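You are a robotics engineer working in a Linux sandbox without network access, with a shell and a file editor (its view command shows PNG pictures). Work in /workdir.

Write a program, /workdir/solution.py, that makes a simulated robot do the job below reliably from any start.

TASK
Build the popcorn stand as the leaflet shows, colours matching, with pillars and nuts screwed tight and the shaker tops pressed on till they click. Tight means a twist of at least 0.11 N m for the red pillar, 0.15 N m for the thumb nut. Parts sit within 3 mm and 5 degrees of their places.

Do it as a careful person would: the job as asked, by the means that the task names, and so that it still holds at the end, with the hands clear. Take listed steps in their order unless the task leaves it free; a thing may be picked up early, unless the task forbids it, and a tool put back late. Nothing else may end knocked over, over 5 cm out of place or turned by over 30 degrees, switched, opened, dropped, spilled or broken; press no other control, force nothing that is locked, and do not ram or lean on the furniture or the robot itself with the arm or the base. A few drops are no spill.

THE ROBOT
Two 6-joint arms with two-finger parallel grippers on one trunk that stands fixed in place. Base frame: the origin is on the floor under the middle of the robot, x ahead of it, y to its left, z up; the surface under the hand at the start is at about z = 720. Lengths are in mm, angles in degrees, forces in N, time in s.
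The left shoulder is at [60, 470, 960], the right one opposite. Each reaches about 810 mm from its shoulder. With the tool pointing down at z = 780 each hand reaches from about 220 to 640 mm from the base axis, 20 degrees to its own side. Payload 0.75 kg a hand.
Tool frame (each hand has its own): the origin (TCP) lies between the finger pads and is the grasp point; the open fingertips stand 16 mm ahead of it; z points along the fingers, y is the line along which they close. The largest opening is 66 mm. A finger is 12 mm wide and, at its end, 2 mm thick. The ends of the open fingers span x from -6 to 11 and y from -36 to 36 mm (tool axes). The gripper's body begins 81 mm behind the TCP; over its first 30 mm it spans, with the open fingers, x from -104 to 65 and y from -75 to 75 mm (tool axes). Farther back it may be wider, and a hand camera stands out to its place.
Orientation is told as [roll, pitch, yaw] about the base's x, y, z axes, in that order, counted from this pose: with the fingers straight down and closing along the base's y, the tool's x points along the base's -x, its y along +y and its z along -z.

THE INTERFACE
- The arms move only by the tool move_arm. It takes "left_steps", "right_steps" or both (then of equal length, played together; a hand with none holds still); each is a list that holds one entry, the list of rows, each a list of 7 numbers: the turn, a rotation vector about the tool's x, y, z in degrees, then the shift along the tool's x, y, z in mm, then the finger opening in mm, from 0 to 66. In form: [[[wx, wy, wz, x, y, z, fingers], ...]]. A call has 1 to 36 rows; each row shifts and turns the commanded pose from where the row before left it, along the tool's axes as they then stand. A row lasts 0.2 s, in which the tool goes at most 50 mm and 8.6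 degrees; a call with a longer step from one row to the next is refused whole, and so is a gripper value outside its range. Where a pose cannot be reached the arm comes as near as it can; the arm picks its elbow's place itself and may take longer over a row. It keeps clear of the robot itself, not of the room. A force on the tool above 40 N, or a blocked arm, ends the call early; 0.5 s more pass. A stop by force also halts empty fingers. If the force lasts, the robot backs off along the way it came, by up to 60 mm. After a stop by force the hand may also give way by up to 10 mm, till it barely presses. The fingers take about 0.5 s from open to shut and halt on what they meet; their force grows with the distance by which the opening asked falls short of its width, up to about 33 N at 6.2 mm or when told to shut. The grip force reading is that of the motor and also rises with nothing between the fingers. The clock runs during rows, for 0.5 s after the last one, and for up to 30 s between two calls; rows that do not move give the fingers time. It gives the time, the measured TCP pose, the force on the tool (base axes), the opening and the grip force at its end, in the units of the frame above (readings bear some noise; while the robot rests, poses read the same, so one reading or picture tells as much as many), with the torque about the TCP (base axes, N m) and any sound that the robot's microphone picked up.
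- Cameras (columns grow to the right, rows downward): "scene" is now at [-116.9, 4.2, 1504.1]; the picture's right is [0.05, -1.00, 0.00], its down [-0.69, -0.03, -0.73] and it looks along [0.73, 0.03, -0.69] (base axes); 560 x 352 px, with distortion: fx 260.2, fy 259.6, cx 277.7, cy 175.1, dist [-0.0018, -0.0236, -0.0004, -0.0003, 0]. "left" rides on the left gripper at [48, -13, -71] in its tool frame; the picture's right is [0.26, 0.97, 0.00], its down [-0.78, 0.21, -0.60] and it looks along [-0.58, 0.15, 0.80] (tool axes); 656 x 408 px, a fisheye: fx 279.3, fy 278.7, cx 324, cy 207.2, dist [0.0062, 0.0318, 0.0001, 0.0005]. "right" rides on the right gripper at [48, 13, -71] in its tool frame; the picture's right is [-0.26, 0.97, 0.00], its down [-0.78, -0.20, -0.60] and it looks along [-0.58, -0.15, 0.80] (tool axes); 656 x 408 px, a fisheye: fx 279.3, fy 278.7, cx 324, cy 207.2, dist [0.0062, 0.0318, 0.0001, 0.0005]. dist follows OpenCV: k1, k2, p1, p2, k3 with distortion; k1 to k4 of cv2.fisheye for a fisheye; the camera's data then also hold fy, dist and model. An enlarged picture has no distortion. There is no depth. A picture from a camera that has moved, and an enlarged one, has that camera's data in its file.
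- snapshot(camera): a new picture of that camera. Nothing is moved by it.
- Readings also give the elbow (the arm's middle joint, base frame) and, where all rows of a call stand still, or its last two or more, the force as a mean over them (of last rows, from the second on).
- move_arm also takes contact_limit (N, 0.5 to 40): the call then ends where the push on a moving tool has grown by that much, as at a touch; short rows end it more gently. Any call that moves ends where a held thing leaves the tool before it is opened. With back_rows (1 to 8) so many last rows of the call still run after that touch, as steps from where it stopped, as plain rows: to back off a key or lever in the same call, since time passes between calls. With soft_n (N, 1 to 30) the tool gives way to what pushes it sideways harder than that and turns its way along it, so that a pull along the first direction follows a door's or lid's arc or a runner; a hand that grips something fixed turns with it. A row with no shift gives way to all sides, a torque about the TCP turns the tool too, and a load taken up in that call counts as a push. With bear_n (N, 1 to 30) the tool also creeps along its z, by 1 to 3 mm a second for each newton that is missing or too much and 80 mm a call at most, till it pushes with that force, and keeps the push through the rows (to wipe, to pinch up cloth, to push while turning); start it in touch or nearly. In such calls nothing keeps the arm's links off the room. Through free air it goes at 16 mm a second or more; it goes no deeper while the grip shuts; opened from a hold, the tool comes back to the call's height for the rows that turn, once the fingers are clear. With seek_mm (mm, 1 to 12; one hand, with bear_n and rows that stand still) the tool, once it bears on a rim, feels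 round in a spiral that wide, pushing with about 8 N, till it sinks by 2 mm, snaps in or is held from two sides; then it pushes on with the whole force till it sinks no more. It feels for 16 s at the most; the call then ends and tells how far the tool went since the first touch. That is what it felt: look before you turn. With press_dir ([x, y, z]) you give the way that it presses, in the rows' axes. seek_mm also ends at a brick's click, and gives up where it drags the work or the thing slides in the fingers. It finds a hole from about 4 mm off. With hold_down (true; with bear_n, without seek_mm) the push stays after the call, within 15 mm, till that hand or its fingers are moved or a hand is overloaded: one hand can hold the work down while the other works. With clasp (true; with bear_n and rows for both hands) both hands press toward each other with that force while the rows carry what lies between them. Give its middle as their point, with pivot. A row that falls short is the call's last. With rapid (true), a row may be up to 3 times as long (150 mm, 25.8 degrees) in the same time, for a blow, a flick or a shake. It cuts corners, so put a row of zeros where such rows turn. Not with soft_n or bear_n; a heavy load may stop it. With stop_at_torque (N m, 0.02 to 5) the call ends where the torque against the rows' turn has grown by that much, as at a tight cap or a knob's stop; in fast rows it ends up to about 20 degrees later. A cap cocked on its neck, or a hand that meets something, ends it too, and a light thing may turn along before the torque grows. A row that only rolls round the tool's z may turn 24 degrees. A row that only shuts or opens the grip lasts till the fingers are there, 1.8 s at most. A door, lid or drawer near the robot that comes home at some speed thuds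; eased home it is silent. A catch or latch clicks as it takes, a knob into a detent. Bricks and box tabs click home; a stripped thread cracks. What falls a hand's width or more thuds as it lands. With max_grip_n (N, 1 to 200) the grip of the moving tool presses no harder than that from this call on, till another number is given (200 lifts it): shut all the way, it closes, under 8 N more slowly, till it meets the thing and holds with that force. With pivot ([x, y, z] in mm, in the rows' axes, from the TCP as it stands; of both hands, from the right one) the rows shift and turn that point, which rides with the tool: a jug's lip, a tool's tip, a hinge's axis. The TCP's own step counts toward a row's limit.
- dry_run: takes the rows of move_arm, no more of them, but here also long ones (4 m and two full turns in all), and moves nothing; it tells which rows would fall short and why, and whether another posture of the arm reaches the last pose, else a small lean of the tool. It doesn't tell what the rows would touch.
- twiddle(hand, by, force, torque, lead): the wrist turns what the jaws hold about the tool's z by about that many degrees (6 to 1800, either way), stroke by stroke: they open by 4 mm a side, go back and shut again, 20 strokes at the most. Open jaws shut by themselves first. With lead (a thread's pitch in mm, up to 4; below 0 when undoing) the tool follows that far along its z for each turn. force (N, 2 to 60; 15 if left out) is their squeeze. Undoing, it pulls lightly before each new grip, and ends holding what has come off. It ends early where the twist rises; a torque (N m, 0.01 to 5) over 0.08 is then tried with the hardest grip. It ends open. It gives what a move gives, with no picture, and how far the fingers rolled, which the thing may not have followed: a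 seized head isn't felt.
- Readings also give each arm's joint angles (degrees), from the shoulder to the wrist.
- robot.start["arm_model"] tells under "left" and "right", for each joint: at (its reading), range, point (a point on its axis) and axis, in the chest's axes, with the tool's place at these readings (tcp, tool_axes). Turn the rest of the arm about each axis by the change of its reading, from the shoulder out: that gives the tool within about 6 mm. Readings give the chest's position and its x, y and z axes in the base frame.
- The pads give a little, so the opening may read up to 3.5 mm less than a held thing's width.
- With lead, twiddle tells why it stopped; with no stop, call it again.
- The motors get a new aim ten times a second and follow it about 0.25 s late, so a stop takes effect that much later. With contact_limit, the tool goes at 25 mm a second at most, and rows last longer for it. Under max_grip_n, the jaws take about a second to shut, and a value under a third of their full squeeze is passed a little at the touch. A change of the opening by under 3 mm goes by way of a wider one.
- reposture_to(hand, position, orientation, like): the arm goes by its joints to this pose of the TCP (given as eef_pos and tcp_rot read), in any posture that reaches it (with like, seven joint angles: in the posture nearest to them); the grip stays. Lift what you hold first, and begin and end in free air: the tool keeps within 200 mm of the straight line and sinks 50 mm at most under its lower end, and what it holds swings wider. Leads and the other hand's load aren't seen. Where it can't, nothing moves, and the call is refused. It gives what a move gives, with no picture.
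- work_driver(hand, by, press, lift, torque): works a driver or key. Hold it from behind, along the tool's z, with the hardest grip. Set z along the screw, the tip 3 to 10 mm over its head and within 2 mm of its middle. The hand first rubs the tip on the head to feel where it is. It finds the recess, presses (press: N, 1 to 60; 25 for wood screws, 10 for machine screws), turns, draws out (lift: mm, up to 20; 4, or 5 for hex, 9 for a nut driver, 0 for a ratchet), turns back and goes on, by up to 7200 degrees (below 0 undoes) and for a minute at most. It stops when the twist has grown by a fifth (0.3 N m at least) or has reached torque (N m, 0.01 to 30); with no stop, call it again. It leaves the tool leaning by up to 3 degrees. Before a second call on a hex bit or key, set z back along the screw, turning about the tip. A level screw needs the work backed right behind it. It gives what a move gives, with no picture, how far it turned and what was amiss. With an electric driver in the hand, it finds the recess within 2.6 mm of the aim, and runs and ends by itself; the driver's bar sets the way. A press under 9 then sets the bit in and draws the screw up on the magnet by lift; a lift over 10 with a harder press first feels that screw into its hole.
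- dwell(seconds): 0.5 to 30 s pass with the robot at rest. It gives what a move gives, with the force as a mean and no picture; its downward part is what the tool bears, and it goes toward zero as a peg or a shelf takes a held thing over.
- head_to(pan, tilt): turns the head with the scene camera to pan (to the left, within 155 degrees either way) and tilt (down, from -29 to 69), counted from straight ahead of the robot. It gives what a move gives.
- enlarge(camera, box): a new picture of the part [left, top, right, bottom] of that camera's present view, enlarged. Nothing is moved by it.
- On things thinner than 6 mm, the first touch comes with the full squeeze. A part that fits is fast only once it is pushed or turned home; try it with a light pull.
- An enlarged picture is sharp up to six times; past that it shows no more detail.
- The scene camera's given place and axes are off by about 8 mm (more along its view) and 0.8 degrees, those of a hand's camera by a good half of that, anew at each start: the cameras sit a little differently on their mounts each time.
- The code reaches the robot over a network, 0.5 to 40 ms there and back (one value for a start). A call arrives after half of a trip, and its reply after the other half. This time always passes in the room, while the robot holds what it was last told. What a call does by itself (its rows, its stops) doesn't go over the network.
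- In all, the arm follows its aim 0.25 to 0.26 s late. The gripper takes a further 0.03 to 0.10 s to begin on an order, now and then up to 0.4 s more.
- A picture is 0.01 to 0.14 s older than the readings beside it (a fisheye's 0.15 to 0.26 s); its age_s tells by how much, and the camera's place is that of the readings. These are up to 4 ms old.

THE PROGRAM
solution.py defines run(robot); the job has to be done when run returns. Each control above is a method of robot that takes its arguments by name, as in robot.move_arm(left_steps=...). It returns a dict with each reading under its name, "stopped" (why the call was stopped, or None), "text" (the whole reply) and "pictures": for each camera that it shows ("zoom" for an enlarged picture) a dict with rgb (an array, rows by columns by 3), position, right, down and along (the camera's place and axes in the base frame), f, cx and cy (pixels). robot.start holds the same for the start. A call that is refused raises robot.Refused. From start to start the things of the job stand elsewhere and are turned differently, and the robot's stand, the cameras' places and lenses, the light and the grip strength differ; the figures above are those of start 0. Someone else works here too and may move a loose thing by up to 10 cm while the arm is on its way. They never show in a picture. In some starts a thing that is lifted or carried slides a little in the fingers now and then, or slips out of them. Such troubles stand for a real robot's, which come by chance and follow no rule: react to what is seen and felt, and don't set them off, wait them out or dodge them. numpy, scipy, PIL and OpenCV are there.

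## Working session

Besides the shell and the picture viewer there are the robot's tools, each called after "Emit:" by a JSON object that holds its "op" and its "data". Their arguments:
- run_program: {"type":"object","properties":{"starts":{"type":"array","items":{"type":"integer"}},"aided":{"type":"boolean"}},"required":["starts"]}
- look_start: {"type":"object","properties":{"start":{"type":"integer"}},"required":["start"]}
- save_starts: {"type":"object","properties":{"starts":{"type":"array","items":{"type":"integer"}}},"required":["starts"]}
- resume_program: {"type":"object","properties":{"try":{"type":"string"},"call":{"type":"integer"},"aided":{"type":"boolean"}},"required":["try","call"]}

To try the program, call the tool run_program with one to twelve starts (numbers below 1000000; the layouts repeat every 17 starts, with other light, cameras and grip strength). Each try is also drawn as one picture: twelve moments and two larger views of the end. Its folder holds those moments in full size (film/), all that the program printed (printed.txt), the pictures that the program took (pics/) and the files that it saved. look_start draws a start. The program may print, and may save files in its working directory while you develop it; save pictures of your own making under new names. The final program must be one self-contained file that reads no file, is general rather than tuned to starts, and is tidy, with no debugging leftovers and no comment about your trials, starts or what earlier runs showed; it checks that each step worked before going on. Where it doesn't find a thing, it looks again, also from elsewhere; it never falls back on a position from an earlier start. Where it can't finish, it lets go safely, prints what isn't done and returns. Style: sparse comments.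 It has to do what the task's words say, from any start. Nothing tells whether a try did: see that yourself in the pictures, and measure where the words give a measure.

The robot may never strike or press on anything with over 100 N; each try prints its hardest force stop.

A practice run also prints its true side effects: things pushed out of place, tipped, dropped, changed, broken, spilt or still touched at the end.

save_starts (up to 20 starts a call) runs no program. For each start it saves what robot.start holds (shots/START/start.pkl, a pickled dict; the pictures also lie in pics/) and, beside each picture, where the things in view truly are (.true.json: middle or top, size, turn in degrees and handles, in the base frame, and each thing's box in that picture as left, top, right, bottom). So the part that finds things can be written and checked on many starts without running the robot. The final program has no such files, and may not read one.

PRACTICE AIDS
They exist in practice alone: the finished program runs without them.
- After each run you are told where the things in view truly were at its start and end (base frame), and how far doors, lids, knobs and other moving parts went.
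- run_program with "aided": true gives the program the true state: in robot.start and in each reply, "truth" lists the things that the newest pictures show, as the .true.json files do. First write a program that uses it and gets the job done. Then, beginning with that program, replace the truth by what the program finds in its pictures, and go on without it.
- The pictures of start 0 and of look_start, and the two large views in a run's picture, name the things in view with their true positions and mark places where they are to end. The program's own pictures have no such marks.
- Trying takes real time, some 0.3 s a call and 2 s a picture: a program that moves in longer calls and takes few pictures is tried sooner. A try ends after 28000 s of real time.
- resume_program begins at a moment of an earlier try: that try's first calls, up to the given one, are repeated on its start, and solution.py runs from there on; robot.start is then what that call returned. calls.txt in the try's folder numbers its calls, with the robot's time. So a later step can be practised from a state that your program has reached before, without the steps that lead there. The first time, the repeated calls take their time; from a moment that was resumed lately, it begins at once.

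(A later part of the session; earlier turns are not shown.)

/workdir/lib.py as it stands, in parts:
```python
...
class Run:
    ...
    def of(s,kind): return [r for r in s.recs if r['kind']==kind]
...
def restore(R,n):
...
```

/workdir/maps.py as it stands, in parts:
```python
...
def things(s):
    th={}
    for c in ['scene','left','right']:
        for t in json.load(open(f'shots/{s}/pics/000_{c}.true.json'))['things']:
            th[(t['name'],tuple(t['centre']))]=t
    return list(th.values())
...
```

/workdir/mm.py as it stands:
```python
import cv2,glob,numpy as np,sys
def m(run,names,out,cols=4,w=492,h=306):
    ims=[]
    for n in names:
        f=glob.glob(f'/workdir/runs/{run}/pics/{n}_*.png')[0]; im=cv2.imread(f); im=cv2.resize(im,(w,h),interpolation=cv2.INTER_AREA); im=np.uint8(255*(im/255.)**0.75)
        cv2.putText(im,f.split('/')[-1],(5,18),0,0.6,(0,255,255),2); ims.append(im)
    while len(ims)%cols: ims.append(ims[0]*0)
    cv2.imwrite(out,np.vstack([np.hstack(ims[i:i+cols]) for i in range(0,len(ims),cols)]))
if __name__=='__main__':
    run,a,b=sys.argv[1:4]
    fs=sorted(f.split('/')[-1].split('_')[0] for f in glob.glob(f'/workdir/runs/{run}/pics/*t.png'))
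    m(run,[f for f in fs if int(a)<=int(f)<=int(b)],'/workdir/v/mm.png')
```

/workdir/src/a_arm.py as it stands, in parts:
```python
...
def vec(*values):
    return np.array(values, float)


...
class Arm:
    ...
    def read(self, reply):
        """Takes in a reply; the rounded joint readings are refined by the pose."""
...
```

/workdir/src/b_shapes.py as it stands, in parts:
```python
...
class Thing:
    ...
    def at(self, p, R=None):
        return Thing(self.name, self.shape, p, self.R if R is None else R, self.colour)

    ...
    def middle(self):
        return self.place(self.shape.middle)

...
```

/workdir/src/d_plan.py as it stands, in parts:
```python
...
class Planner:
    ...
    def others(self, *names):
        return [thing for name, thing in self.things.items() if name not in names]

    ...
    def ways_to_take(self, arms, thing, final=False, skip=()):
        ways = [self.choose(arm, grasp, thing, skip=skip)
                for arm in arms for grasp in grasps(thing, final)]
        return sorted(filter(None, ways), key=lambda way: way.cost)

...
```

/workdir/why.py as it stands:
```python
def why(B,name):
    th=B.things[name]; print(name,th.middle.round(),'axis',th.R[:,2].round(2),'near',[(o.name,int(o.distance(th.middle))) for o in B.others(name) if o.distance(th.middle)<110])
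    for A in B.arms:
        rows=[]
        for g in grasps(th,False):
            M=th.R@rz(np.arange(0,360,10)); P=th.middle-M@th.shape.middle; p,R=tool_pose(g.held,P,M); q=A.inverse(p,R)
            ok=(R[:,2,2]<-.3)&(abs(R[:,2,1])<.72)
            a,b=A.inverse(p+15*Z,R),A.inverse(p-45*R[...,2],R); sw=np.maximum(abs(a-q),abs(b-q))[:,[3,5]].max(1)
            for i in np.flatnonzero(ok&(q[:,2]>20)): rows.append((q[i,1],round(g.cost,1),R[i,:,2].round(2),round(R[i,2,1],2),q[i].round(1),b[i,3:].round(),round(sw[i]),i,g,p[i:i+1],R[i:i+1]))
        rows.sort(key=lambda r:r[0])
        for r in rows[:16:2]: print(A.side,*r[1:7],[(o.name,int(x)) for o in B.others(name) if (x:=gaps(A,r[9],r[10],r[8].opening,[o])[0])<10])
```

```bash
cd /workdir && cat src/c_vision.py | sed -n '1,400p'
```

```text
# ------------------------------------------------------------------ vision

def sample(image, uv):
    flat = np.float32(uv).reshape(-1, 2)
    padded = np.resize(flat, (len(flat) // 512 + 1, 512, 2))
    values = cv2.remap(image, padded, None, cv2.INTER_LINEAR).reshape(-1, *image.shape[2:])
    return values[:len(flat)].reshape(*uv.shape[:-1], *image.shape[2:])


def blur(image, sigma):
    return cv2.GaussianBlur(image, (0, 0), sigma)


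class Camera:
    """A picture and the place that it was taken from."""

    def __init__(self, picture, eye, R):
        self.eye, self.R, self.rgb = eye, R, picture['rgb']
        self.size = vec(*self.rgb.shape[1::-1])
        self.focus = vec(picture['f'], picture.get('fy', picture['f']))
        self.centre = vec(picture['cx'], picture['cy'])
        self.fisheye = picture['dist'] if picture.get('model') == 'fisheye' else None

    def project(self, P, eye=None, R=None):
        d = (P - (self.eye if eye is None else eye)) @ (self.R if R is None else R)
        if self.fisheye is None:
            return d[..., :2] / np.maximum(d[..., 2:], 1) * self.focus + self.centre
        r = np.hypot(d[..., :1], d[..., 1:2]) + 1e-9
        a = np.arctan2(r, d[..., 2:])
        bent = a * np.polyval([*self.fisheye[::-1], 1], np.minimum(a * a, 2))
        return d[..., :2] * (bent / r) * self.focus + self.centre


class View(Camera):
    """A picture made ready for fits; channels are log brightness and two colour ratios."""

    def __init__(self, picture, eye, R, hidden=None):
        super().__init__(picture, eye, R)
        mix = np.array([[1 / 3, 1 / 3, 1 / 3], [2.5, -2.5, 0], [0, -1.5, 1.5]])
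        self.image = cv2.transform(np.log(blur(np.float32(self.rgb), 0.7) + 8), mix)
        self.mask = np.ones_like(self.image[..., 0]) if hidden is None else np.float32(~hidden)
        if self.fisheye is not None:
            v, u = np.indices(self.mask.shape, sparse=True)
            self.mask *= np.hypot(u - self.centre[0], v - self.centre[1]) < 1.13 * self.focus[0]
        self.mask[[0, -1]] = self.mask[:, [0, -1]] = 0
        self.mask = cv2.erode(self.mask, np.ones((5, 5)))
        flow = 0
        for channel in cv2.split(blur(self.image, 0.8)):
            gx, gy = (cv2.Sobel(channel, -1, *d) / 8 for d in ((1, 0), (0, 1)))
            flow += cv2.merge([gx * gx - gy * gy, 2 * gx * gy])
        self.faint = 0.008 + 1.5 * np.sqrt(np.median(norm(flow)[self.mask > 0]))
        self.flow = np.float32(flow / (norm(flow)[..., None] + self.faint ** 2))

    def normals(self, points, ways):
        uv = self.project(points)
        along = unit(self.project(points + 0.1 * ways) - uv)
        return uv, along[..., ::-1] * [1, -1]

    def cover(self, points):
        """Leaves the convex hull of these points out of all fits."""
        hull = cv2.convexHull(np.int32(self.project(points)))
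        cv2.fillConvexPoly(self.mask, hull, 0)
        cv2.polylines(self.mask, [hull], True, 0, 9)

    @lru_cache(maxsize=6)
    def field(self, sigma):
        return blur(self.flow * self.mask[..., None], sigma)

    def scale(self, P):
        """Roughly the pixels per mm at P."""
        return self.focus[0] / (norm(P - self.eye) if self.fisheye is not None
                                else (P - self.eye) @ self.R[:, 2])

    def agreement(self, sigma, points, ways, moved):
        """How well edges run along an outline, for each moved copy of its points."""
        n = self.normals(points, ways)[1]
        doubled = np.float32(np.c_[n[:, 0] ** 2 - n[:, 1] ** 2, 2 * n[:, 0] * n[:, 1]])
        flow = sample(self.field(sigma), self.project(moved))
        return flow.reshape(len(moved), -1) @ doubled.ravel()

    def match(self, points, ways, reach):
        """Finds an edge across each outline point: points, pixels, normals, weights."""
        shown = sample(self.mask, self.project(points)) > 0.99
        points = points[shown]
        uv, n = self.normals(points, ways[shown])
        steps = np.arange(-reach - 1, reach + 1.01, 0.5)
        across = uv[:, None] + n[:, None] * steps[:, None]
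        along = n[:, None, ::-1] * [1.5, -1.5]
        strip = sum(sample(self.image, across + k * along) for k in (-1, 0, 1)) / 3
        G = norm(strip[:, 2:] - strip[:, :-2])
        a, b, c, steps = G[:, :-2], G[:, 1:-1], G[:, 2:], steps[2:-2]
        doubled = np.c_[n[:, 0] ** 2 - n[:, 1] ** 2, 2 * n[:, 0] * n[:, 1]]
        aligned = (unit(sample(self.flow, across[:, 2:-2])) * doubled[:, None]).sum(2)
        strength = b * b / (b * b + self.faint ** 2) * ramp(aligned, 0.2, 0.8)
        strength *= (b >= a) & (b > c) & (sample(self.mask, across[:, 2:-2]) > 0.99)
        liked = strength * b ** 0.3 * np.exp(-0.5 * (steps / reach) ** 2)
        best = np.arange(len(points)), liked.argmax(1)
        bend = np.minimum(a[best] - 2 * b[best] + c[best], -1e-9)
        offset = steps[best[1]] + 0.25 * np.clip((a[best] - c[best]) / bend, -1, 1)
        return points, uv + n * offset[:, None], n, strength[best]

    @cached_property
    def cast(self):
        """The camera's colour cast, judged by the table top."""
        return np.median(self.image[self.mask > 0], 0) - [0, 0.2, -0.27]

    @cached_property
    def colours(self):
        """How much each pixel looks red, yellow, blue or like varnished wood."""
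        red = (self.image[..., 1] - float(self.cast[1])) / 2.5
        blue = (self.image[..., 2] - float(self.cast[2])) / 1.5
        maps = {'red': ramp(red, 0.25, 0.5) * ramp(red + 1.5 * blue, 0, 0.2),
                'yellow': ramp(-blue - 0.5 * red, 0.4, 0.6) * ramp(-blue - 2 * red, -0.05, 0.15),
                'blue': ramp(blue - red, 0.14, 0.34) * ramp(blue, 0.04, 0.14),
                'wood': ramp(red, 0.14, 0.28) * ramp(-blue - red, -0.2, -0.05)}
        maps['wood'] *= 1 - maps['yellow']
        return {name: np.multiply(image, self.mask, out=image) for name, image in maps.items()}


def overhead(cameras):
    """Blends pictures taken from one place into a view straight down, a pixel a mm."""
    (x0, y0), (x1, y1) = AREA[0] - [50, 100], AREA[1] + [130, 50]
    eye, height, strips = cameras[0].eye, TABLE + 15, []
    for xs in np.array_split(np.arange(x1, x0, -1), 20):
        P = grid(xs, np.arange(y1, y0, -1), [height]).reshape(len(xs), -1, 3)
        rgb, total = 0, 1e-9
        for camera in cameras:
            uv = camera.project(P)
            weight = np.maximum(np.minimum(uv, camera.size - 1 - uv), 0).prod(2, keepdims=True)
            rgb, total = rgb + sample(camera.rgb, uv) * weight, total + weight
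        strips.append(np.uint8(rgb / total + 0.5))
    picture = {'rgb': np.vstack(strips), 'f': eye[2] - height, 'cx': y1 - eye[1], 'cy': x1 - eye[0]}
    return View(picture, eye, np.c_[-Y, -X, -Z], hidden=~picture['rgb'].any(2))


def adjust(misses, weights, x, spread, scale):
    """Robust least squares for parameters that are 0 within `spread` beforehand."""
    for _ in range(2):
        r = misses(x)
        J = np.array([misses(x + step) - r for step in 1e-3 * np.eye(len(x))]).T / 1e-3
        change = np.zeros(len(x))
        for _ in range(5):
            w = weights / (1 + ((r + J @ change) / scale) ** 2)
            change = -np.linalg.solve(J.T @ (w[:, None] * J) + np.diag(spread ** -2.0),
                                      J.T @ (w * r) + x / spread ** 2)
        x = x + change
    return x


def off_edge(view, found, P=None, eye=None, R=None):
    points, pixels, normals, _ = found
    return ((view.project(points if P is None else P, eye, R) - pixels) * normals).sum(1)


def likeness(thing, views, others=()):
    """The share of a thing's visible outline that lies on edges in the pictures."""
    good = count = 0
    for view in views:
        found = view.match(*thing.outline(view.eye, others), 2)
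        slack = max(1.0, 0.5 * view.scale(thing.middle))
        good += (found[3] * ramp(-abs(off_edge(view, found)) / slack, -1.5, -0.75)).sum()
        count += len(found[0])
    return good / max(count, 25)


def fit(thing, views, spread, others=(), frame=np.eye(3), pivot=None, tries=400):
    """Fits a thing's outline to pictures.

    `spread` tells how far it may shift along and turn about the axes of `frame`.
    Gives the fitted thing and its likeness.
    """
    spread = np.maximum(vec(*spread), 1e-3)
    pivot = thing.middle if pivot is None else pivot

    def turned(x):
        return rot(x[..., 3:] @ frame.T)

    def moved(P, x):
        shift = pivot + x[..., :3] @ frame.T
        return (P - pivot) @ np.swapaxes(turned(x), -1, -2) + shift[..., None, :]

    def posed(x):
        return thing.at(moved(thing.p[None], x)[0], turned(x) @ thing.R)

    x = np.zeros(6)
    outlines = [thing.outline(view.eye, others) for view in views]
    if tries:
        outlines = [(P[::len(P) // 100 + 1], T[::len(P) // 100 + 1]) for P, T in outlines]
        random, scatter = np.random.default_rng(0), np.diag(spread ** 2)
        for sigma, rounds in ((3, (4, 2, 1)), (1.5, (1, 1, 1, 1))):
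            for more in rounds:
                xs = x + random.standard_normal((more * tries, 6)) @ np.linalg.cholesky(scatter).T
                score = sum(view.agreement(sigma, P, T, moved(P, xs))
                            for view, (P, T) in zip(views, outlines))
                best = xs[np.argsort(0.05 * norm(xs / spread) ** 2 - score)[:20]]
                x, scatter = best[0], (best - best[0]).T @ (best - best[0]) / 20
    for reach in (4, 3, 2, 1.5):
        now = posed(x)
        found = [view.match(*now.outline(view.eye, others), reach) for view in views]
        before = [thing.place(now.local(f[0])) for f in found]

        def misses(x):
            return np.concatenate([off_edge(view, f, moved(P, x))
                                   for view, f, P in zip(views, found, before)])
        x = adjust(misses, np.concatenate([f[3] for f in found]), x, spread, reach / 4)
    return posed(x), likeness(posed(x), views, others)


def clearest(views, thing, count, others=()):
    """The pictures that show a thing largest and most nearly whole."""
    def worth(view):
        return sample(view.mask, view.project(thing.cloud)).mean() ** 2 * view.scale(thing.middle)
    views = [view for view in sorted(views, key=worth)[::-1][:count + 2] if worth(view) > 0.2]
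    if others:
        views.sort(key=lambda view: -worth(view) * shown(thing, view, others))
    return views[:count]


def shown(thing, view, others):
    points = thing.outline(view.eye, others)[0]
    return sample(view.mask, view.project(points)).sum() / len(thing.outline(view.eye)[0])


def scan(views, poses, places, sigma, keep, tints=None):
    """The likeliest few of all the poses, each with its middle tried over all places."""
    hits, tiles = [], np.floor(places[:, :2] / (35 * sigma)) @ [1000, 1]
    for tile in np.unique(tiles):
        here = places[tiles == tile]
        shifts = (here - here.mean(0))[:, None]
        moved = [pose.at(pose.p + here.mean(0) - pose.middle * [1, 1, 0]) for pose in poses]
        used = clearest(views, moved[0], 3)
        for pose in moved:
            score = np.zeros(len(here))
            for view in used:
                P, T = pose.outline(view.eye)
                P, T = P[::len(P) // 100 + 1], T[::len(P) // 100 + 1]
                score += view.agreement(sigma, P, T, P + shifts) / len(P) / len(used)
                if tints:
                    score += 0.3 * painted(pose, view, tints[view], shifts) / len(used)
            hits.append((score.max(), pose.at(pose.p + shifts[score.argmax(), 0])))
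    best = []
    for _, pose in sorted(hits, key=lambda hit: -hit[0]):
        if len(best) < keep and all(norm(pose.cloud - b.cloud).max() > 10 * sigma for b in best):
            best.append(pose)
    return best


def painted(thing, view, tint, shifts=0, unseen=0):
    """How much of a round thing's paint shows that colour; `unseen` if none is in view."""
    pixels = view.project(thing.place(thing.shape.paint) + shifts)
    facing = thing.shape.facing(thing.local(view.eye))
    share = sample(tint, pixels) @ facing / (0.3 if thing.shape is TUB else 0.5)
    return np.minimum((share + unseen) / (sample(view.mask, pixels) @ facing + 1), 1)


def may_be(thing, view):
    """How well a picture agrees with a round thing's colour, or shows a plate's face."""
    if not isinstance(thing.shape, Round):
        return ramp(abs(unit(view.eye - thing.middle) @ thing.R[:, 2]), 0.15, 0.33)
    own = min(2 * painted(thing, view, view.colours[thing.colour], unseen=1), 1)
    if thing.shape not in (TUB, SHAKER):
        return own
    return max(own, 0.75 - sum(painted(thing, view, view.colours[colour])
                               for colour in POCKETS if colour != thing.colour))


def borrowed(thing, view, known):
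    """The share of a nut's outline that runs along edges of plates, which look much like it."""
    if thing.shape is not NUT:
        return 0
    edges = [other.place(raised(other.shape.points, z)) for other in known
             if isinstance(other.shape, Plate) for z in (other.shape.bottom, other.shape.top)]
    pixels = view.project(thing.outline(view.eye)[0])
    apart = norm(pixels[:, None] - view.project(np.vstack(edges))).min(1)
    return (apart < 3 * view.scale(thing.middle)).mean()


def rested(thing, floor):
    return thing.at(thing.p + Z * (floor - thing.cloud[:, 2].min()))


def above_floor(thing, known):
    """The share of a thing that is not sunk into what it rests on."""
    return (floor_under(thing.cloud, known) - thing.cloud[:, 2] <= 4).mean()


def unsunk(thing, known):
    return rested(thing, max(floor_under(thing.cloud, known).min(), thing.cloud[:, 2].min()))


def levelled(plate):
    return plate.at(vec(*plate.p[:2], TABLE), rz(heading(plate.R[:, 0])))


def lying(shape, yaw):
    """The turn of a round thing on its side, with its top toward `yaw`."""
    (r0, z0), (r1, z1) = shape.profile[:2]
    return rz(yaw) @ ry(heading(vec(r1 - r0, z1 - z0)))


def find_plate(view, thing, yaws, low, high):
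    places = grid(*map(np.arange, low, high, (5, 5)), [0])
    poses = [thing.at(thing.p, rz(yaw) @ thing.R) for yaw in yaws]
    fits = [fit(pose, [view], (4, 4, 0.5, 0, 0, 2), tries=100)[0]
            for pose in scan([view], poses, places, 3, 6)]
    fits = [fit(pose, [view], (4, 4, 4, 0.5, 0.5, 1), tries=0) for pose in fits]
    return max(fits, key=lambda f: f[1])


def find_flat(views, thing, known, area):
    """Looks for a flat part that is turned about as it was, or else lies any way round."""
    places = grid(*map(np.arange, *area, (4, 4)), [0])
    best = thing, 0
    kept = [thing.at(thing.p, rz(yaw) @ thing.R) for yaw in range(-40, 41, 4)]
    fallen = [rested(thing.at(thing.p, rz(yaw)), TABLE + 4) for yaw in range(0, 360, 5)]
    for poses in (kept, fallen):
        for pose in scan(views[:1], poses, places, 3, 4) if best[1] < 0.5 else ():
            found, score = fit(pose, views, (4, 4, 4, 1, 1, 2), known, tries=100)
            score *= max(may_be(found, view) for view in views)
            if score > best[1] and shown(found, views[0], known) > 0.5:
                best = found, score
    return best


def find_round(views, thing, known, area=AREA):
    """Looks for a round part, standing or lying, that is none of the known things."""
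    places = grid(*map(np.arange, *area, (2, 2)), [0])
    places[:, 2] = floor_under(places, known)
    tints, lit = {}, False
    for view in views:
        tint = tints[view] = view.colours[thing.colour].copy()
        for other in known:
            if other.colour == thing.colour and (other.middle - view.eye) @ view.R[:, 2] > 0:
                cv2.fillConvexPoly(tint, cv2.convexHull(np.int32(view.project(other.cloud))), 0)
        middles = view.project(places + Z * min(thing.shape.top / 2, 30))
        lit |= sample(blur(tint, 10), middles) > 0.04
    places = places[lit]
    for other in known:
        places = places[other.distance(places + 12 * Z) > 2]
    best = thing, 0
    for turns, odds in (([np.eye(3)], 1), (lying(thing.shape, np.arange(0, 360, 12)), 0.8)):
        poses = [rested(thing.at(thing.p, R), 0) for R in turns]
        for pose in scan(views, poses, places, 1.5, 4, tints):
            for stance in stances(pose, known):
                sight, rise = pose.middle - views[0].eye, (stance.middle - pose.middle)[2]
                guess = stance.at(stance.p + rise * (sight / sight[2] - Z))
                found, score = fit(guess, views, leeway(stance, known, 3), known, tries=80)
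                colour = max(painted(found, view, tints[view]) for view in views)
                share = max(shown(found, view, known) for view in views)
                score -= max(min(borrowed(found, view, known) for view in views) - 0.2, 0)
                score *= odds * min(1.5 * colour, 1) * min(2 * share, 1) * above_floor(found, known)
                free = all(other.distance(found.middle) > 3
                           and norm(other.middle - found.middle) > 12 for other in known)
                if score > best[1] and free:
                    best = found, score
        if best[1] > 0.7:
            break
    return best


def stances(thing, known):
    """The poses in which a round part may rest there; a low one can lean on a board's edge."""
    ring = raised(circle(0, 0, thing.shape.radius + 3, 24), 0)
    floors = floor_under(thing.middle + ring, known)
    poses = [rested(thing, floor) for floor in np.unique(floors)]
    if len(poses) > 1 and thing.shape in LEANS:
        lean = rot(LEANS[thing.shape] * np.cross(unit(floors @ ring), Z))
        poses.append(rested(thing.turned(lean), floors.min()))
    return poses


def may_lean(thing, known):
    return thing.shape in LEANS and len(stances(thing, known)) > 1


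def leeway(thing, known, shift):
    """How far a part at rest may be from where it is thought to be."""
    if isinstance(thing.shape, Plate):
        return shift, shift, 1.5, 1, 3 if thing.tilt > 45 else 1, 2
    lean = 1 if len(stances(thing, known)) == 1 else 4
    return shift, shift, 1.5, lean, lean, 5 if thing.tilt > 10 else 0


def floor_under(P, known):
    """The height of the table, or of the board, base or rack, under these points."""
    floor = np.full(P.shape[:-1], TABLE)
    for other in known:
        if (shape := other.shape) in (BOARD, BASE, RACK):
            level = other.p[2] if shape is RACK else TABLE
            x, y, _ = np.moveaxis(other.local(P * [1, 1, 0] + level * Z), -1, 0)
            for figure, height in ((shape.whole, shape.floor), (shape.holed, shape.top)):
                if height:
                    floor = np.maximum(floor, (figure.distance(x, y) < 0) * (level + height))
    return floor


def hand_view(arm, picture):
    view = View(picture, *arm.camera(arm.raw, arm.errors))
```

```bash
cd /workdir && cat src/b_shapes.py; cat lib.py | head -60
```

```text
# ------------------------------------------------------------------ shapes

def circle(x, y, r, n=32):
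    a = np.arange(n) * 2 * np.pi / n
    return np.c_[x + r * np.cos(a), y + r * np.sin(a)]


def oblong(x0, y0, x1, y1, r=0.0):
    corners = [(x1 - r, y1 - r), (x0 + r, y1 - r), (x0 + r, y0 + r), (x1 - r, y0 + r)]
    return np.vstack([np.roll(circle(*corner, r, 16), -4 * i, 0)[:5 if r else 1]
                      for i, corner in enumerate(corners)])


def mirrored(half):
    return np.vstack([half, np.array(half, float)[::-1] * [-1, 1]])


def raised(points, z):
    return np.c_[points, np.full(len(points), float(z))]


def grid(*axes):
    return np.stack(np.meshgrid(*axes, indexing='ij'), -1).reshape(-1, len(axes)).astype(float)


def trace(loops, step):
    """Points and directions along closed polygons."""
    points, ways = [], []
    for loop in loops:
        for a, b in zip(loop, np.roll(loop, -1, 0)):
            n = int(norm(b - a) / step) + 1
            points += [a + (b - a) * (i + 0.5) / n for i in range(n)]
            ways += [unit(b - a)] * n
    return np.array(points), np.array(ways)


def both(a, b):
    """The signed distance to the common part of two shapes at right angles."""
    return np.minimum(np.maximum(a, b), 0) + np.hypot(np.maximum(a, 0), np.maximum(b, 0))


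class Figure:
    """The signed distance to a plane figure whose first loop is the outer one."""

    def __init__(self, loops, grain):
        self.low, self.high, self.grain = loops[0].min(0) - 30, loops[0].max(0) + 30, grain
        inside = np.zeros(np.int32((self.high - self.low) / grain + 2)[::-1], np.uint8)
        cv2.fillPoly(inside, [np.int32((loop - self.low) / grain + 0.5) for loop in loops], 1)
        self.field = grain * (cv2.distanceTransform(1 - inside, cv2.DIST_L2, 0)
                              - cv2.distanceTransform(inside, cv2.DIST_L2, 0) + inside)

    def distance(self, u, v):
        a, b = np.clip(u, self.low[0], self.high[0]), np.clip(v, self.low[1], self.high[1])
        column = np.int32((a - self.low[0]) / self.grain + 0.5)
        row = np.int32((b - self.low[1]) / self.grain + 0.5)
        return self.field[row, column] + np.hypot(u - a, v - b)


class Block:
    """A box, given by two opposite corners, that only has to be kept clear of."""

    def __init__(self, *corners):
        low, high = vec(*corners).reshape(2, 3)
        self.middle, self.half = (low + high) / 2, (high - low) / 2
        self.size = norm(self.half)

    def distance(self, P):
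        x, y, z = np.moveaxis(abs(P - self.middle) - self.half, -1, 0)
        return both(both(x, y), z)


class Plate:
    """A flat part between two heights, with holes and printed marks."""

    def __init__(self, rim, bottom, top, holes=(), marks=(), floor=None, step=4.0):
        self.bottom, self.top, self.floor = bottom, top, floor
        self.whole, self.holed = Figure([rim], 0.5), Figure([rim, *holes], 0.5)
        self.points, self.ways = trace([rim, *holes, *marks], step)
        self.cloud = np.vstack([raised(trace([rim], 14)[0], z) for z in (bottom, top)])
        self.middle = (self.cloud.min(0) + self.cloud.max(0)) / 2
        self.size = norm(self.cloud - self.middle).max()

    def distance(self, P):
        x, y, z = np.moveaxis(P, -1, 0)
        d = both(self.holed.distance(x, y), np.maximum(z - self.top, self.bottom - z))
        if self.floor is None:
            return d
        return np.minimum(d, both(self.whole.distance(x, y),
                                  np.maximum(z - self.floor, self.bottom - z)))

    def outline(self, eye):
        return raised(self.points, self.top if eye[2] > 0 else self.bottom), raised(self.ways, 0)


class Round:
    """A body of revolution.

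    The profile lists (radius, height); rings are its visible circles as (radius,
    height, rounding); sides are the profile's segments that show as straight
    edges; paint is where it bears its colour.
    """

    def __init__(self, profile, rings, sides, paint):
        self.profile, self.rings, self.sides = np.array(profile, float), rings, sides
        self.section = Figure([mirrored(profile)], 0.25)
        self.radius, self.top = self.profile.max(0)
        self.cloud = np.vstack([raised(circle(0, 0, r, 12), z) for r, z in profile])
        self.paint = np.vstack([raised(circle(0, 0, r, 19), z) for r, z in paint])
        self.middle = Z * self.top / 2
        self.size = norm(self.cloud - self.middle).max()

    def distance(self, P):
        return self.section.distance(np.hypot(P[..., 0], P[..., 1]), P[..., 2])

    def outline(self, eye):
        points, ways = [], []
        for r, z, rounding in self.rings:
            out = raised(circle(0, 0, 1, int(min(max(12 + 2 * r, 450 * r / norm(eye)), 64))), 0)
            core = out * (r - rounding) + Z * (z - rounding)
            sight = eye - core
            slope = np.arctan2(-(sight * out).sum(1), sight[:, 2])[:, None]
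            keep = (slope[:, 0] > 0) & (slope[:, 0] < np.pi / 2) | (rounding < 2)
            slope = np.where(slope > 0, np.minimum(slope, np.pi / 2), np.minimum(-slope, 0.8))
            points.append((core + rounding * (out * np.cos(slope) + Z * np.sin(slope)))[keep])
            ways.append(np.cross(Z, out)[keep])
        for i in self.sides:
            (r0, z0), (r1, z1) = self.profile[i:i + 2]
            c = (r0 + (r1 - r0) * (eye[2] - z0) / (z1 - z0)) / (norm(eye[:2]) + 1e-9)
            for sign in (-1, 1) if abs(c) < 1 else ():
                out = rz(heading(eye) + sign * np.degrees(np.arccos(c)))[:, 0]
                a, b = out * r0 + Z * z0, out * r1 + Z * z1
                n = int(norm(np.cross(b - a, unit(eye - a))) * 6 / self.radius) + 1
                points.append(a + np.outer(np.arange(n) + 0.5, b - a) / n)
                ways.append(np.tile(unit(b - a), (n, 1)))
        points, ways = np.vstack(points), np.vstack(ways)
        seen = self.shows(points, eye)
        return points[seen], ways[seen]

    def facing(self, eye):
        """How squarely each spot of paint shows from `eye`."""
        (r0, z0), (r1, z1) = self.profile[:2]
        outward = unit(self.paint * [1, 1, 0]) - Z * (r1 - r0) / (z1 - z0)
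        outward[self.paint[:, 2] == self.top] = Z
        return ramp((outward * unit(eye - self.paint)).sum(1), 0.12, 0.38)

    def shows(self, points, eye):
        steps = np.arange(1.5, 2 * self.size, 1.5)[:, None, None]
        return self.distance(points + steps * unit(eye - points)).min(0) > -0.3


class Stack:
    """The shape of several things that stand on one another."""

    def __init__(self, things):
        self.things, self.middle, self.cloud = things, things[0].middle, things[0].cloud

    def outline(self, eye):
        outlines = [thing.outline(eye, [other for other in self.things[1:] if other is not thing])
                    for thing in self.things]
        return [np.vstack(part) for part in zip(*outlines)]


TABLE, TABLE_WIDTH = 720.0, 1200.0
AREA = np.array([[250.0, -650.0], [830.0, 560.0]])
PAD_X = 2.3
POCKETS = {'blue': -66.0, 'yellow': 0.0, 'red': 66.0}
STUDS = {'left': -119.0, 'right': 119.0}
POCKET_Y, STUD_Y, SLOT_Y = -53.0, 22.0, 42.0

BASE = Plate(oblong(-135, -82.5, 135, 82.5, 12), 0, 20, floor=12,
             holes=[circle(x, POCKET_Y, 20) for x in POCKETS.values()])
RACK = Plate(oblong(-133, -38, 133, 54, 12), 0, 8,
             holes=[*(circle(x, 0, 27.35) for x in POCKETS.values()),
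                    *(circle(x, 0, 3.9, 12) for x in STUDS.values()),
                    oblong(-15.65, SLOT_Y - 2.5, 15.65, SLOT_Y + 2.5)])
SIGN = Plate(mirrored([(12.6, 0), (14.6, 2), (14.7, 18), (29.8, 18), (29.8, 50.6),
                       (65, 55), (65, 92)]), -2, 2, marks=[oblong(-62, 57.7, 62, 89.1)], step=3)
BOARD = Plate(oblong(-130, -140, 130, 140, 12), 0, 9)
LEAFLET = Plate(oblong(-210, 0, 210, 297), -30, 0)
PILLAR = Round([(12.5, 0), (12.5, 44.5), (3, 44.5), (3, 62.5)],
               rings=[(12.5, 0, 0), (12.5, 44.5, 0.5), (2.2, 62.5, 0)], sides=[0, 2],
               paint=[(12.5, 8), (12.5, 22), (12.5, 36)])
NUT = Round([(12.5, 0), (12.5, 16), (11.3, 18.8), (8.5, 20)],
            rings=[(12.5, 0, 0), (12.5, 20, 4)], sides=[0],
            paint=[(12.5, 7), (12.5, 14), (7, 20)])
TUB = Round([(21, 0), (29, 85), (27, 85), (19, 3)],
            rings=[(21, 0, 0), (29, 85, 0)], sides=[0],
            paint=[(22.5, 15), (25, 42), (27.5, 70)])
SHAKER = Round([(19, 0), (19, 50), (17.8, 52.8), (15.4, 55), (15.4, 64.5), (13.9, 66)],
               rings=[(19, 0, 0), (19, 19, 0), (19, 41, 0), (19, 54, 4), (15.4, 66, 1.5)],
               sides=[0, 3], paint=[(19, 22), (19, 38)])
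TOP = Round([(19, 0), (19, 15), (18, 16)],
            rings=[(19, 0, 0), (19, 16, 1.2)], sides=[0],
            paint=[(19, 8), (14, 16), (5, 16)])

# The parts in the leaflet's order: place on the base, arm, and the part to aim by.
# A part meets its stud or hole `entry` above its place and sinks freely to `rest` above it.
Seat = namedtuple('Seat', 'place side guide entry rest')
SEATS = {
    **{f'{s} pillar': Seat(vec(x, STUD_Y, 20), s, 'base', 11, 4.2) for s, x in STUDS.items()},
    'rack': Seat(vec(0, STUD_Y, 64.5), 'left', 'base', 18, 0),
    **{f'{s} nut': Seat(vec(x, STUD_Y, 72.5), s, 'rack', 10, 6) for s, x in STUDS.items()},
    'sign': Seat(vec(0, STUD_Y + SLOT_Y, 54.5), 'left', 'rack', 18, 0),
    **{f'{c} tub': Seat(vec(x, STUD_Y, 20), 'right', 'rack', 53, 0) for c, x in POCKETS.items()},
    **{f'{c} shaker': Seat(vec(x, POCKET_Y, 12), 'right', 'base', 8, 0)
       for c, x in POCKETS.items()},
    **{f'{c} top': Seat(vec(x, POCKET_Y, 68), 'right', f'{c} shaker', 10, 0)
       for c, x in POCKETS.items()}}
TIGHT = {PILLAR: 0.11, NUT: 0.15}
LEANS = {NUT: 30, TOP: 20}


class Thing:
    """A shape at a place."""

    def __init__(self, name, shape, p=np.zeros(3), R=np.eye(3), colour=None):
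        self.name, self.shape, self.p, self.R, self.colour = name, shape, p, R, colour

    def at(self, p, R=None):
        return Thing(self.name, self.shape, p, self.R if R is None else R, self.colour)

    def turned(self, R):
        return self.at(self.middle - R @ self.shape.middle, R)

    def place(self, local):
        return local @ self.R.T + self.p

    def moved(self, p, R):
        """The thing as seen from outside the frame (p, R) that it is given in."""
        return self.at(p + R @ self.p, R @ self.R)

    def within(self, p, R):
        return self.at((self.p - p) @ R, R.T @ self.R)

    def local(self, P):
        return (P - self.p) @ self.R

    @property
    def middle(self):
        return self.place(self.shape.middle)

    @property
    def cloud(self):
        return self.place(self.shape.cloud)

    @property
    def tilt(self):
        return between(self.R[:, 2], Z)

    @property
    def aspect(self):
        """The direction from which the thing shows well."""
        return Z + 0.7 * self.R[:, 2] * (self.shape is SIGN)

    def distance(self, P):
        return self.shape.distance(self.local(P))

    def outline(self, eye, others=()):
        """The edges seen from `eye`, as points and directions."""
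        points, ways = self.shape.outline(self.local(eye))
        points, ways = self.place(points), ways @ self.R.T
        for other in others:
            rays = unit(eye - points)
            along = ((other.middle - points) * rays).sum(1)
            near = norm(other.middle - points - along[:, None] * rays) < other.shape.size
            if near.any() and other.shape.size < 170:
                steps = np.arange(-other.shape.size, other.shape.size, 2.5)[:, None]
                steps = np.clip(along[near] + steps, 4, norm(eye - points[near]))
                passed = points[near] + steps[..., None] * rays[near]
                near[near] = other.distance(passed).min(0) < 0.8
                points, ways = points[~near], ways[~near]
        return points, ways


def finger(heights, opening, side, across=(-1, 1)):
    """Points on a finger's two faces at these heights of the tool's frame."""
    u, v, z = grid(across, (0, 1), heights).T
    x = np.interp(z, [-45, 16], [0, PAD_X]) + u * np.interp(z, [-75, -45, 16], [22, 29, 6])
    return np.c_[x, side * (opening / 2 + v * np.minimum(2 + 0.38 * (16 - z), 25)), z]
import os,pickle,types,json,glob,sys,time
for f in sorted(glob.glob('/workdir/src/[a-z]_*.py')): exec(compile(open(f).read(),f,'exec'))
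from maps import things as true_things
np.set_printoptions(precision=2, suppress=True, linewidth=220)
def log(*a): print(*a)
def log_move(*a): pass
def pic(f):
    c=json.load(open(f[:-4]+'.json')); c['rgb']=cv2.imread(f)[...,::-1].copy(); return c
def sview(c): return Camera(c,vec(*c['position']),camera_axes(c))
def zooms(s): return [sview(pic(f)) for f in sorted(glob.glob(glob.glob('/workdir/runs/02[45]_start%d'%s)[0]+'/pics/*zoom.png'))] if s>33 else [sview(c) for c in pickle.load(open('/workdir/runs/005_start%d/survey.pkl'%s,'rb'))[1:7]]
def draw(im,view,thing,col=(0,255,0),others=(),k=1):
    for u in view.project(thing.outline(view.eye,others)[0]): cv2.circle(im,tuple(np.int32(((u+.5)*k-.5).round())),1 if k>1 else 0,col,-1)
def show(ims,cols,k=1,out='/workdir/v/a.png'):
    h=max(i.shape[0] for i in ims); w=max(i.shape[1] for i in ims); M=np.zeros((-(-len(ims)//cols)*h,cols*w,3),np.uint8)
    for n,i in enumerate(ims): M[n//cols*h:n//cols*h+i.shape[0],n%cols*w:n%cols*w+i.shape[1]]=i
    cv2.imwrite(out,cv2.resize(M[...,::-1],None,fx=k,fy=k,interpolation=cv2.INTER_AREA))
_d=open('/workdir/src/dbg.py').read(); exec(_d[_d.index('SH = '):_d.index('def rec(')])
from build import records
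class Run:
    def __init__(s,name):
        s.dir=glob.glob('/workdir/runs/%s*'%name)[0]; s.recs=[unpack(r) for r in records(name)]; s.by={r['n']:r for r in s.recs if r['kind'] in('view','top')}; s.c={}; s.casts={}
        fs=sorted([f for f in glob.glob(s.dir+'/pics/*t.png') if '/000_' not in f],key=lambda f:int(f.split('/')[-1].split('_')[0])); vs=[r for r in s.recs if r['kind'] in('view','probe')]
        if len(fs)!=len(vs): print('pics',len(fs),'views',len(vs))
        s.files={r['n']:f for r,f in zip(vs,fs[-len(vs):] if len(fs)>len(vs) else fs)}
    def of(s,kind): return [r for r in s.recs if r['kind']==kind]
    def cast(s,side):
        if side not in s.casts: s.casts[side]=np.median([s.view(v).cast for v in s.of('cal')[-1]['shots'] if s.by[v['V']]['side']==side],0)
        return s.casts[side]
    def view(s,n):
        n=n['V'] if isinstance(n,dict) else n
        if n not in s.c:
            r=s.by[n]
            if r['kind']=='top':
                rgb=cv2.imread(s.dir+'/top%d.png'%n)[...,::-1].copy(); c=next((c for c in s.of('cal') if c['top']['V']==n),r); v=View(dict(rgb=rgb,f=r['f'],cx=r['c'][0],cy=r['c'][1]),c['eye'],c['Rc'],rgb.sum(2)==0)
            else:
                A=types.SimpleNamespace(camera=lambda *a:(r['eye'],r['Rc']),raw=r['raw'],errors=r['errors'],width=r['width'],R=r['R'],p=r['p'],sign=1 if r['side']=='left' else -1,cast=s.cast(r['side']) if n>s.of('cal')[-1]['n'] else None)
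                v=hand_view(A,pic(s.files[n]))
            v.rec=r; s.c[n]=v
            if len(s.c)>40: s.c.pop(next(iter(s.c)))
        return s.c[n]
def crop(view,thing,others=(),size=300,pad=1.25,also=(),mask=False):
    u=view.project(thing.cloud); c=(u.min(0)+u.max(0))/2; k=size/(np.ptp(u,axis=0).max()*pad)
    rgb=np.uint8(view.rgb*(.6+.4*view.mask[...,None])+(1-view.mask[...,None])*[50,0,50]) if mask else view.rgb
    im=cv2.warpAffine(rgb,np.c_[np.eye(2)*k,size/2-k*c],(size,size),flags=cv2.INTER_CUBIC)
    for t,col in [(a,(255,0,255)) for a in also]+[(thing,(0,255,0))]:
        for u in view.project(t.outline(view.eye,others)[0]): cv2.circle(im,tuple(np.int32(((u-c)*k+size/2).round())),1,col,-1)
    return im
def restore(R,n):
    "a Builder in the state of the step before call n"
    S=[s for s in R.of('state') if s['n']<=n][-1]
    class Rob:
        start=pickle.load(open('/workdir/runs/025_start46/d.pkl','rb'))['start']
        class Refused(Exception): pass
    B=Builder(Rob()); vars(B).update(S['B']); B.things=Known(B.things)
    for A,a in zip(B.arms,S['arms']): vars(A).update(a)
    return B
```

```bash
cd /workdir && export OMP_NUM_THREADS=1 && python mm.py 056_start1123 575 601 && sed -n '400,484p' src/c_vision.py && cat > t9.py <<'E'
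from lib import *
exec(open('why.py').read())
R=Run('057_start1128')
S=[s for s in R.of('state') if s['step'][-1]=='sign'][0]
B=restore(R,S['n'])
B.begun.discard('right nut'); B.mounted.discard('right nut'); B.due='right nut'
print([(t.name,t.middle.round()) for t in B.others() if not isinstance(t.shape,Round)])
B.things['right nut']=B.things['right nut'].at(vec(750,251,720),np.eye(3))
why(B,'right nut')
print(B.ways_to_take(B.arms,B.things['right nut'])[:1])
E
time python t9.py
```

```text
    view = View(picture, *arm.camera(arm.raw, arm.errors))
    if arm.cast is not None:
        view.cast = arm.cast
    for side in (-1, 1):
        for z in range(16, -64, -10):
            view.cover(finger(vec(z + 1, z - 10), arm.width, side) @ arm.R.T + arm.p)
    return view


ARM_ERRORS = vec(1.5, 1.5, 1.5, 3, 3, 3, 4, 4, 5, 0.4, 0.4, 0.3, 5, 5, 5, 0.8, 0.8, 0.01)


def calibrate(arms, shots, top, base):
    """Fits the errors of both arms and of the scene camera to their pictures of the base.

    Gives the base, the scene camera's error and the likeness in each hand picture.
    """
    spread = np.r_[ARM_ERRORS, ARM_ERRORS, 8, 8, 8, 0.8, 0.8, 0.8, 30, 30, 0.1, 0.01, 0.01, 3]
    views, told = [view for _, _, view in shots] + [top], (top.eye, top.R)
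    level = levelled(base)

    def cameras(x):
        hands = [arm.camera(raw, x[18 * arms.index(arm):][:18]) for arm, raw, _ in shots]
        return hands + [(told[0] + x[36:39], rot(x[39:42]) @ told[1])]

    def placed(x):
        return level.at(level.p + x[42:45], rot(x[45:]) @ level.R)

    x = np.zeros(48)
    for doubt, scales in ((3.5, (40, 15, 6, 2, 1)), (1, (4, 2, 1)), (0, (0.5,)), (0, (0.4,))):
        seen = [fit(base, [view], doubt * vec(4, 4, 4, 1, 1, 1), pivot=view.eye, tries=200)
                if doubt else (base, likeness(base, [view])) for view in views[:-1]] + [(base, 1)]
        found = [view.match(*pose.outline(view.eye), 2) for view, (pose, _) in zip(views, seen)]
        points = [pose.local(f[0]) for f, (pose, _) in zip(found, seen)]
        weights = np.concatenate([f[3] * score ** 4 for f, (_, score) in zip(found, seen)])

        def misses(x):
            now = placed(x)
            return np.concatenate([off_edge(view, f, now.place(P), *camera)
                                   for view, f, P, camera in zip(views, found, points, cameras(x))])
        for scale in scales:
            x = adjust(misses, weights / max(scale, 1) ** 2, x, spread, scale)
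        for view, camera in zip(views, cameras(x)):
            view.eye, view.R = camera
        base = placed(x)
        log('   calib', vec(*[s for _, s in seen]))
    for arm, errors in zip(arms, x[:36].reshape(2, 18)):
        arm.correct(errors)
        arm.cast = np.median([view.cast for owner, _, view in shots if owner is arm], 0)
        log('   errors', errors)
    log('   scene', x[36:42])
    return base, x[36:42], vec(*[likeness(base, [view]) for view in views[:-1]])


def round_parts():
    parts = [Thing(f'{colour} {name}', shape, colour=colour) for name, shape in
             (('tub', TUB), ('shaker', SHAKER), ('top', TOP)) for colour in POCKETS]
    return parts + [Thing(f'{side} {name}', shape, colour=colour) for name, shape, colour in
                    (('pillar', PILLAR, 'red'), ('nut', NUT, 'wood')) for side in STUDS]


def find_fixtures(view):
    """Finds the rack and the sign, the two boards and the leaflet."""
    def find(name, shape, height, lean, low, high):
        thing, score = find_plate(view, Thing(name, shape, Z * (TABLE + height), rx(lean)),
                                  range(-102, -77, 4), low, high)
        log('   found', name, thing.p.round(), round(heading(thing.R[:, 0]), 1), round(score, 2))
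        if score < 0.3 and shape is not SIGN:
            raise Setback(f'the {name} is nowhere to be seen')
        return thing
    rack = find('rack', RACK, 25, 0, (420, 60), (700, 440))
    left = fit(Thing('left board', BOARD, vec(*rack.p[:2], TABLE), rz(heading(rack.R[:, 0]))),
               [view], (3, 3, 0, 0, 0, 1), [rack], tries=50)[0]
    sign = find('sign', SIGN, 9, 90, left.p[:2] + [70, -50], left.p[:2] + [150, 50])
    right = find('right board', BOARD, 0, 0, (450, -520), (660, -180))
    middle = (left.p[1] + right.p[1]) / 2
    leaflet = find('leaflet', LEAFLET, 0, 64, (720, middle - 20), (850, middle + 20))
    sign.colour, rack.colour = 'red', 'wood'
    holder = Thing('holder', Block(-30, -10, 0, 30, 10, 16), sign.p, rz(heading(sign.R[:, 0])))
    ribs = Thing('ribs', Block(-36, -50, 9, 36, 50, 20), left.p, left.R)
    prop = Thing('prop', Block(-210, 30, 0, 210, 200, 60), leaflet.p, rz(heading(leaflet.R[:, 0])))
    wall = Thing('wall', Block(-500, -100, 0, 1500, 0, 2000), Y * (middle - TABLE_WIDTH / 2 + 10))
    return [rack, sign, left, right, leaflet, holder, ribs, prop, wall,
            Thing('table', Block(100, -1000, 0, 1000, 1000, TABLE)),
            Thing('trunk', Block(-300, -600, 0, 175, 600, 830))]
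[('left board', array([554., 292., 724.])), ('right board', array([ 547., -306.,  726.])), ('leaflet', array([774., -10., 849.])), ('holder', array([665., 291., 736.])), ('ribs', array([554., 292., 734.])), ('prop', array([810., -10., 752.])), ('wall', array([ 500., -647., 1000.])), ('table', array([550.,   0., 360.])), ('trunk', array([-62.,   0., 415.])), ('base', array([304., -35., 730.])), ('rack', array([334., -39., 788.])), ('sign', array([325., 279., 727.]))]
right nut [750. 251. 730.] axis [0. 0. 1.] near [('left board', 56), ('leaflet', 52), ('holder', 76), ('prop', 50), ('table', 10)]
left 5.8 [ 0.77 -0.28 -0.57] 0.0 [ -16.7   67.8   55.5  -58.9    3.1 -119.3] [-151.    6.  -27.] 92 [('left board', -23), ('holder', 9), ('ribs', -21), ('table', -20)]
left 6.0 [ 0.81 -0.3  -0.5 ] 0.0 [ -16.7   67.9   57.9 -154.1    6.6  155.9] [-167.   14.  169.] 13 [('left board', -15), ('holder', -7), ('table', -6)]
left 5.8 [ 0.81 -0.14 -0.57] 0.0 [-19.9  68.2  54.6  73.2   8.5 101.3] [116.  10.  58.] 44 [('left board', -23), ('holder', 8), ('ribs', -21), ('table', -20)]
left 5.7 [ 0.72 -0.26 -0.64] 0.0 [ -16.8   68.3   51.1  -13.2   10.8 -164.9] [ -33.    5. -145.] 20 [('left board', -15), ('ribs', -26), ('table', -6)]
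left 6.0 [ 0.85 -0.15 -0.5 ] 0.0 [-20.1  68.5  57.7 123.8  10.5  50.7] [144.  16.  30.] 21 [('left board', -23), ('holder', 3), ('ribs', -20), ('table', -35)]
left 2.6 [ 0.77 -0.28 -0.57] 0.0 [-16.7  68.5  53.3 -41.4   4.   43.2] [-144.    5.  146.] 103 [('left board', -7), ('holder', -9), ('table', 1)]
left 2.8 [ 0.81 -0.3  -0.5 ] 0.0 [ -16.7   68.6   56.7 -152.1    6.1  153.9] [-166.   13.  169.] 15 [('left board', -16), ('holder', -9), ('table', -7)]
left 6.2 [ 0.85 -0.31 -0.42] 0.0 [ -16.6   68.7   60.1 -167.5   14.2  169.3] [-171.   22.  173.] 4 [('left board', -22), ('holder', -6), ('table', -15)]
[]
real	0m1.462s
user	0m1.370s
sys	0m0.104s
```

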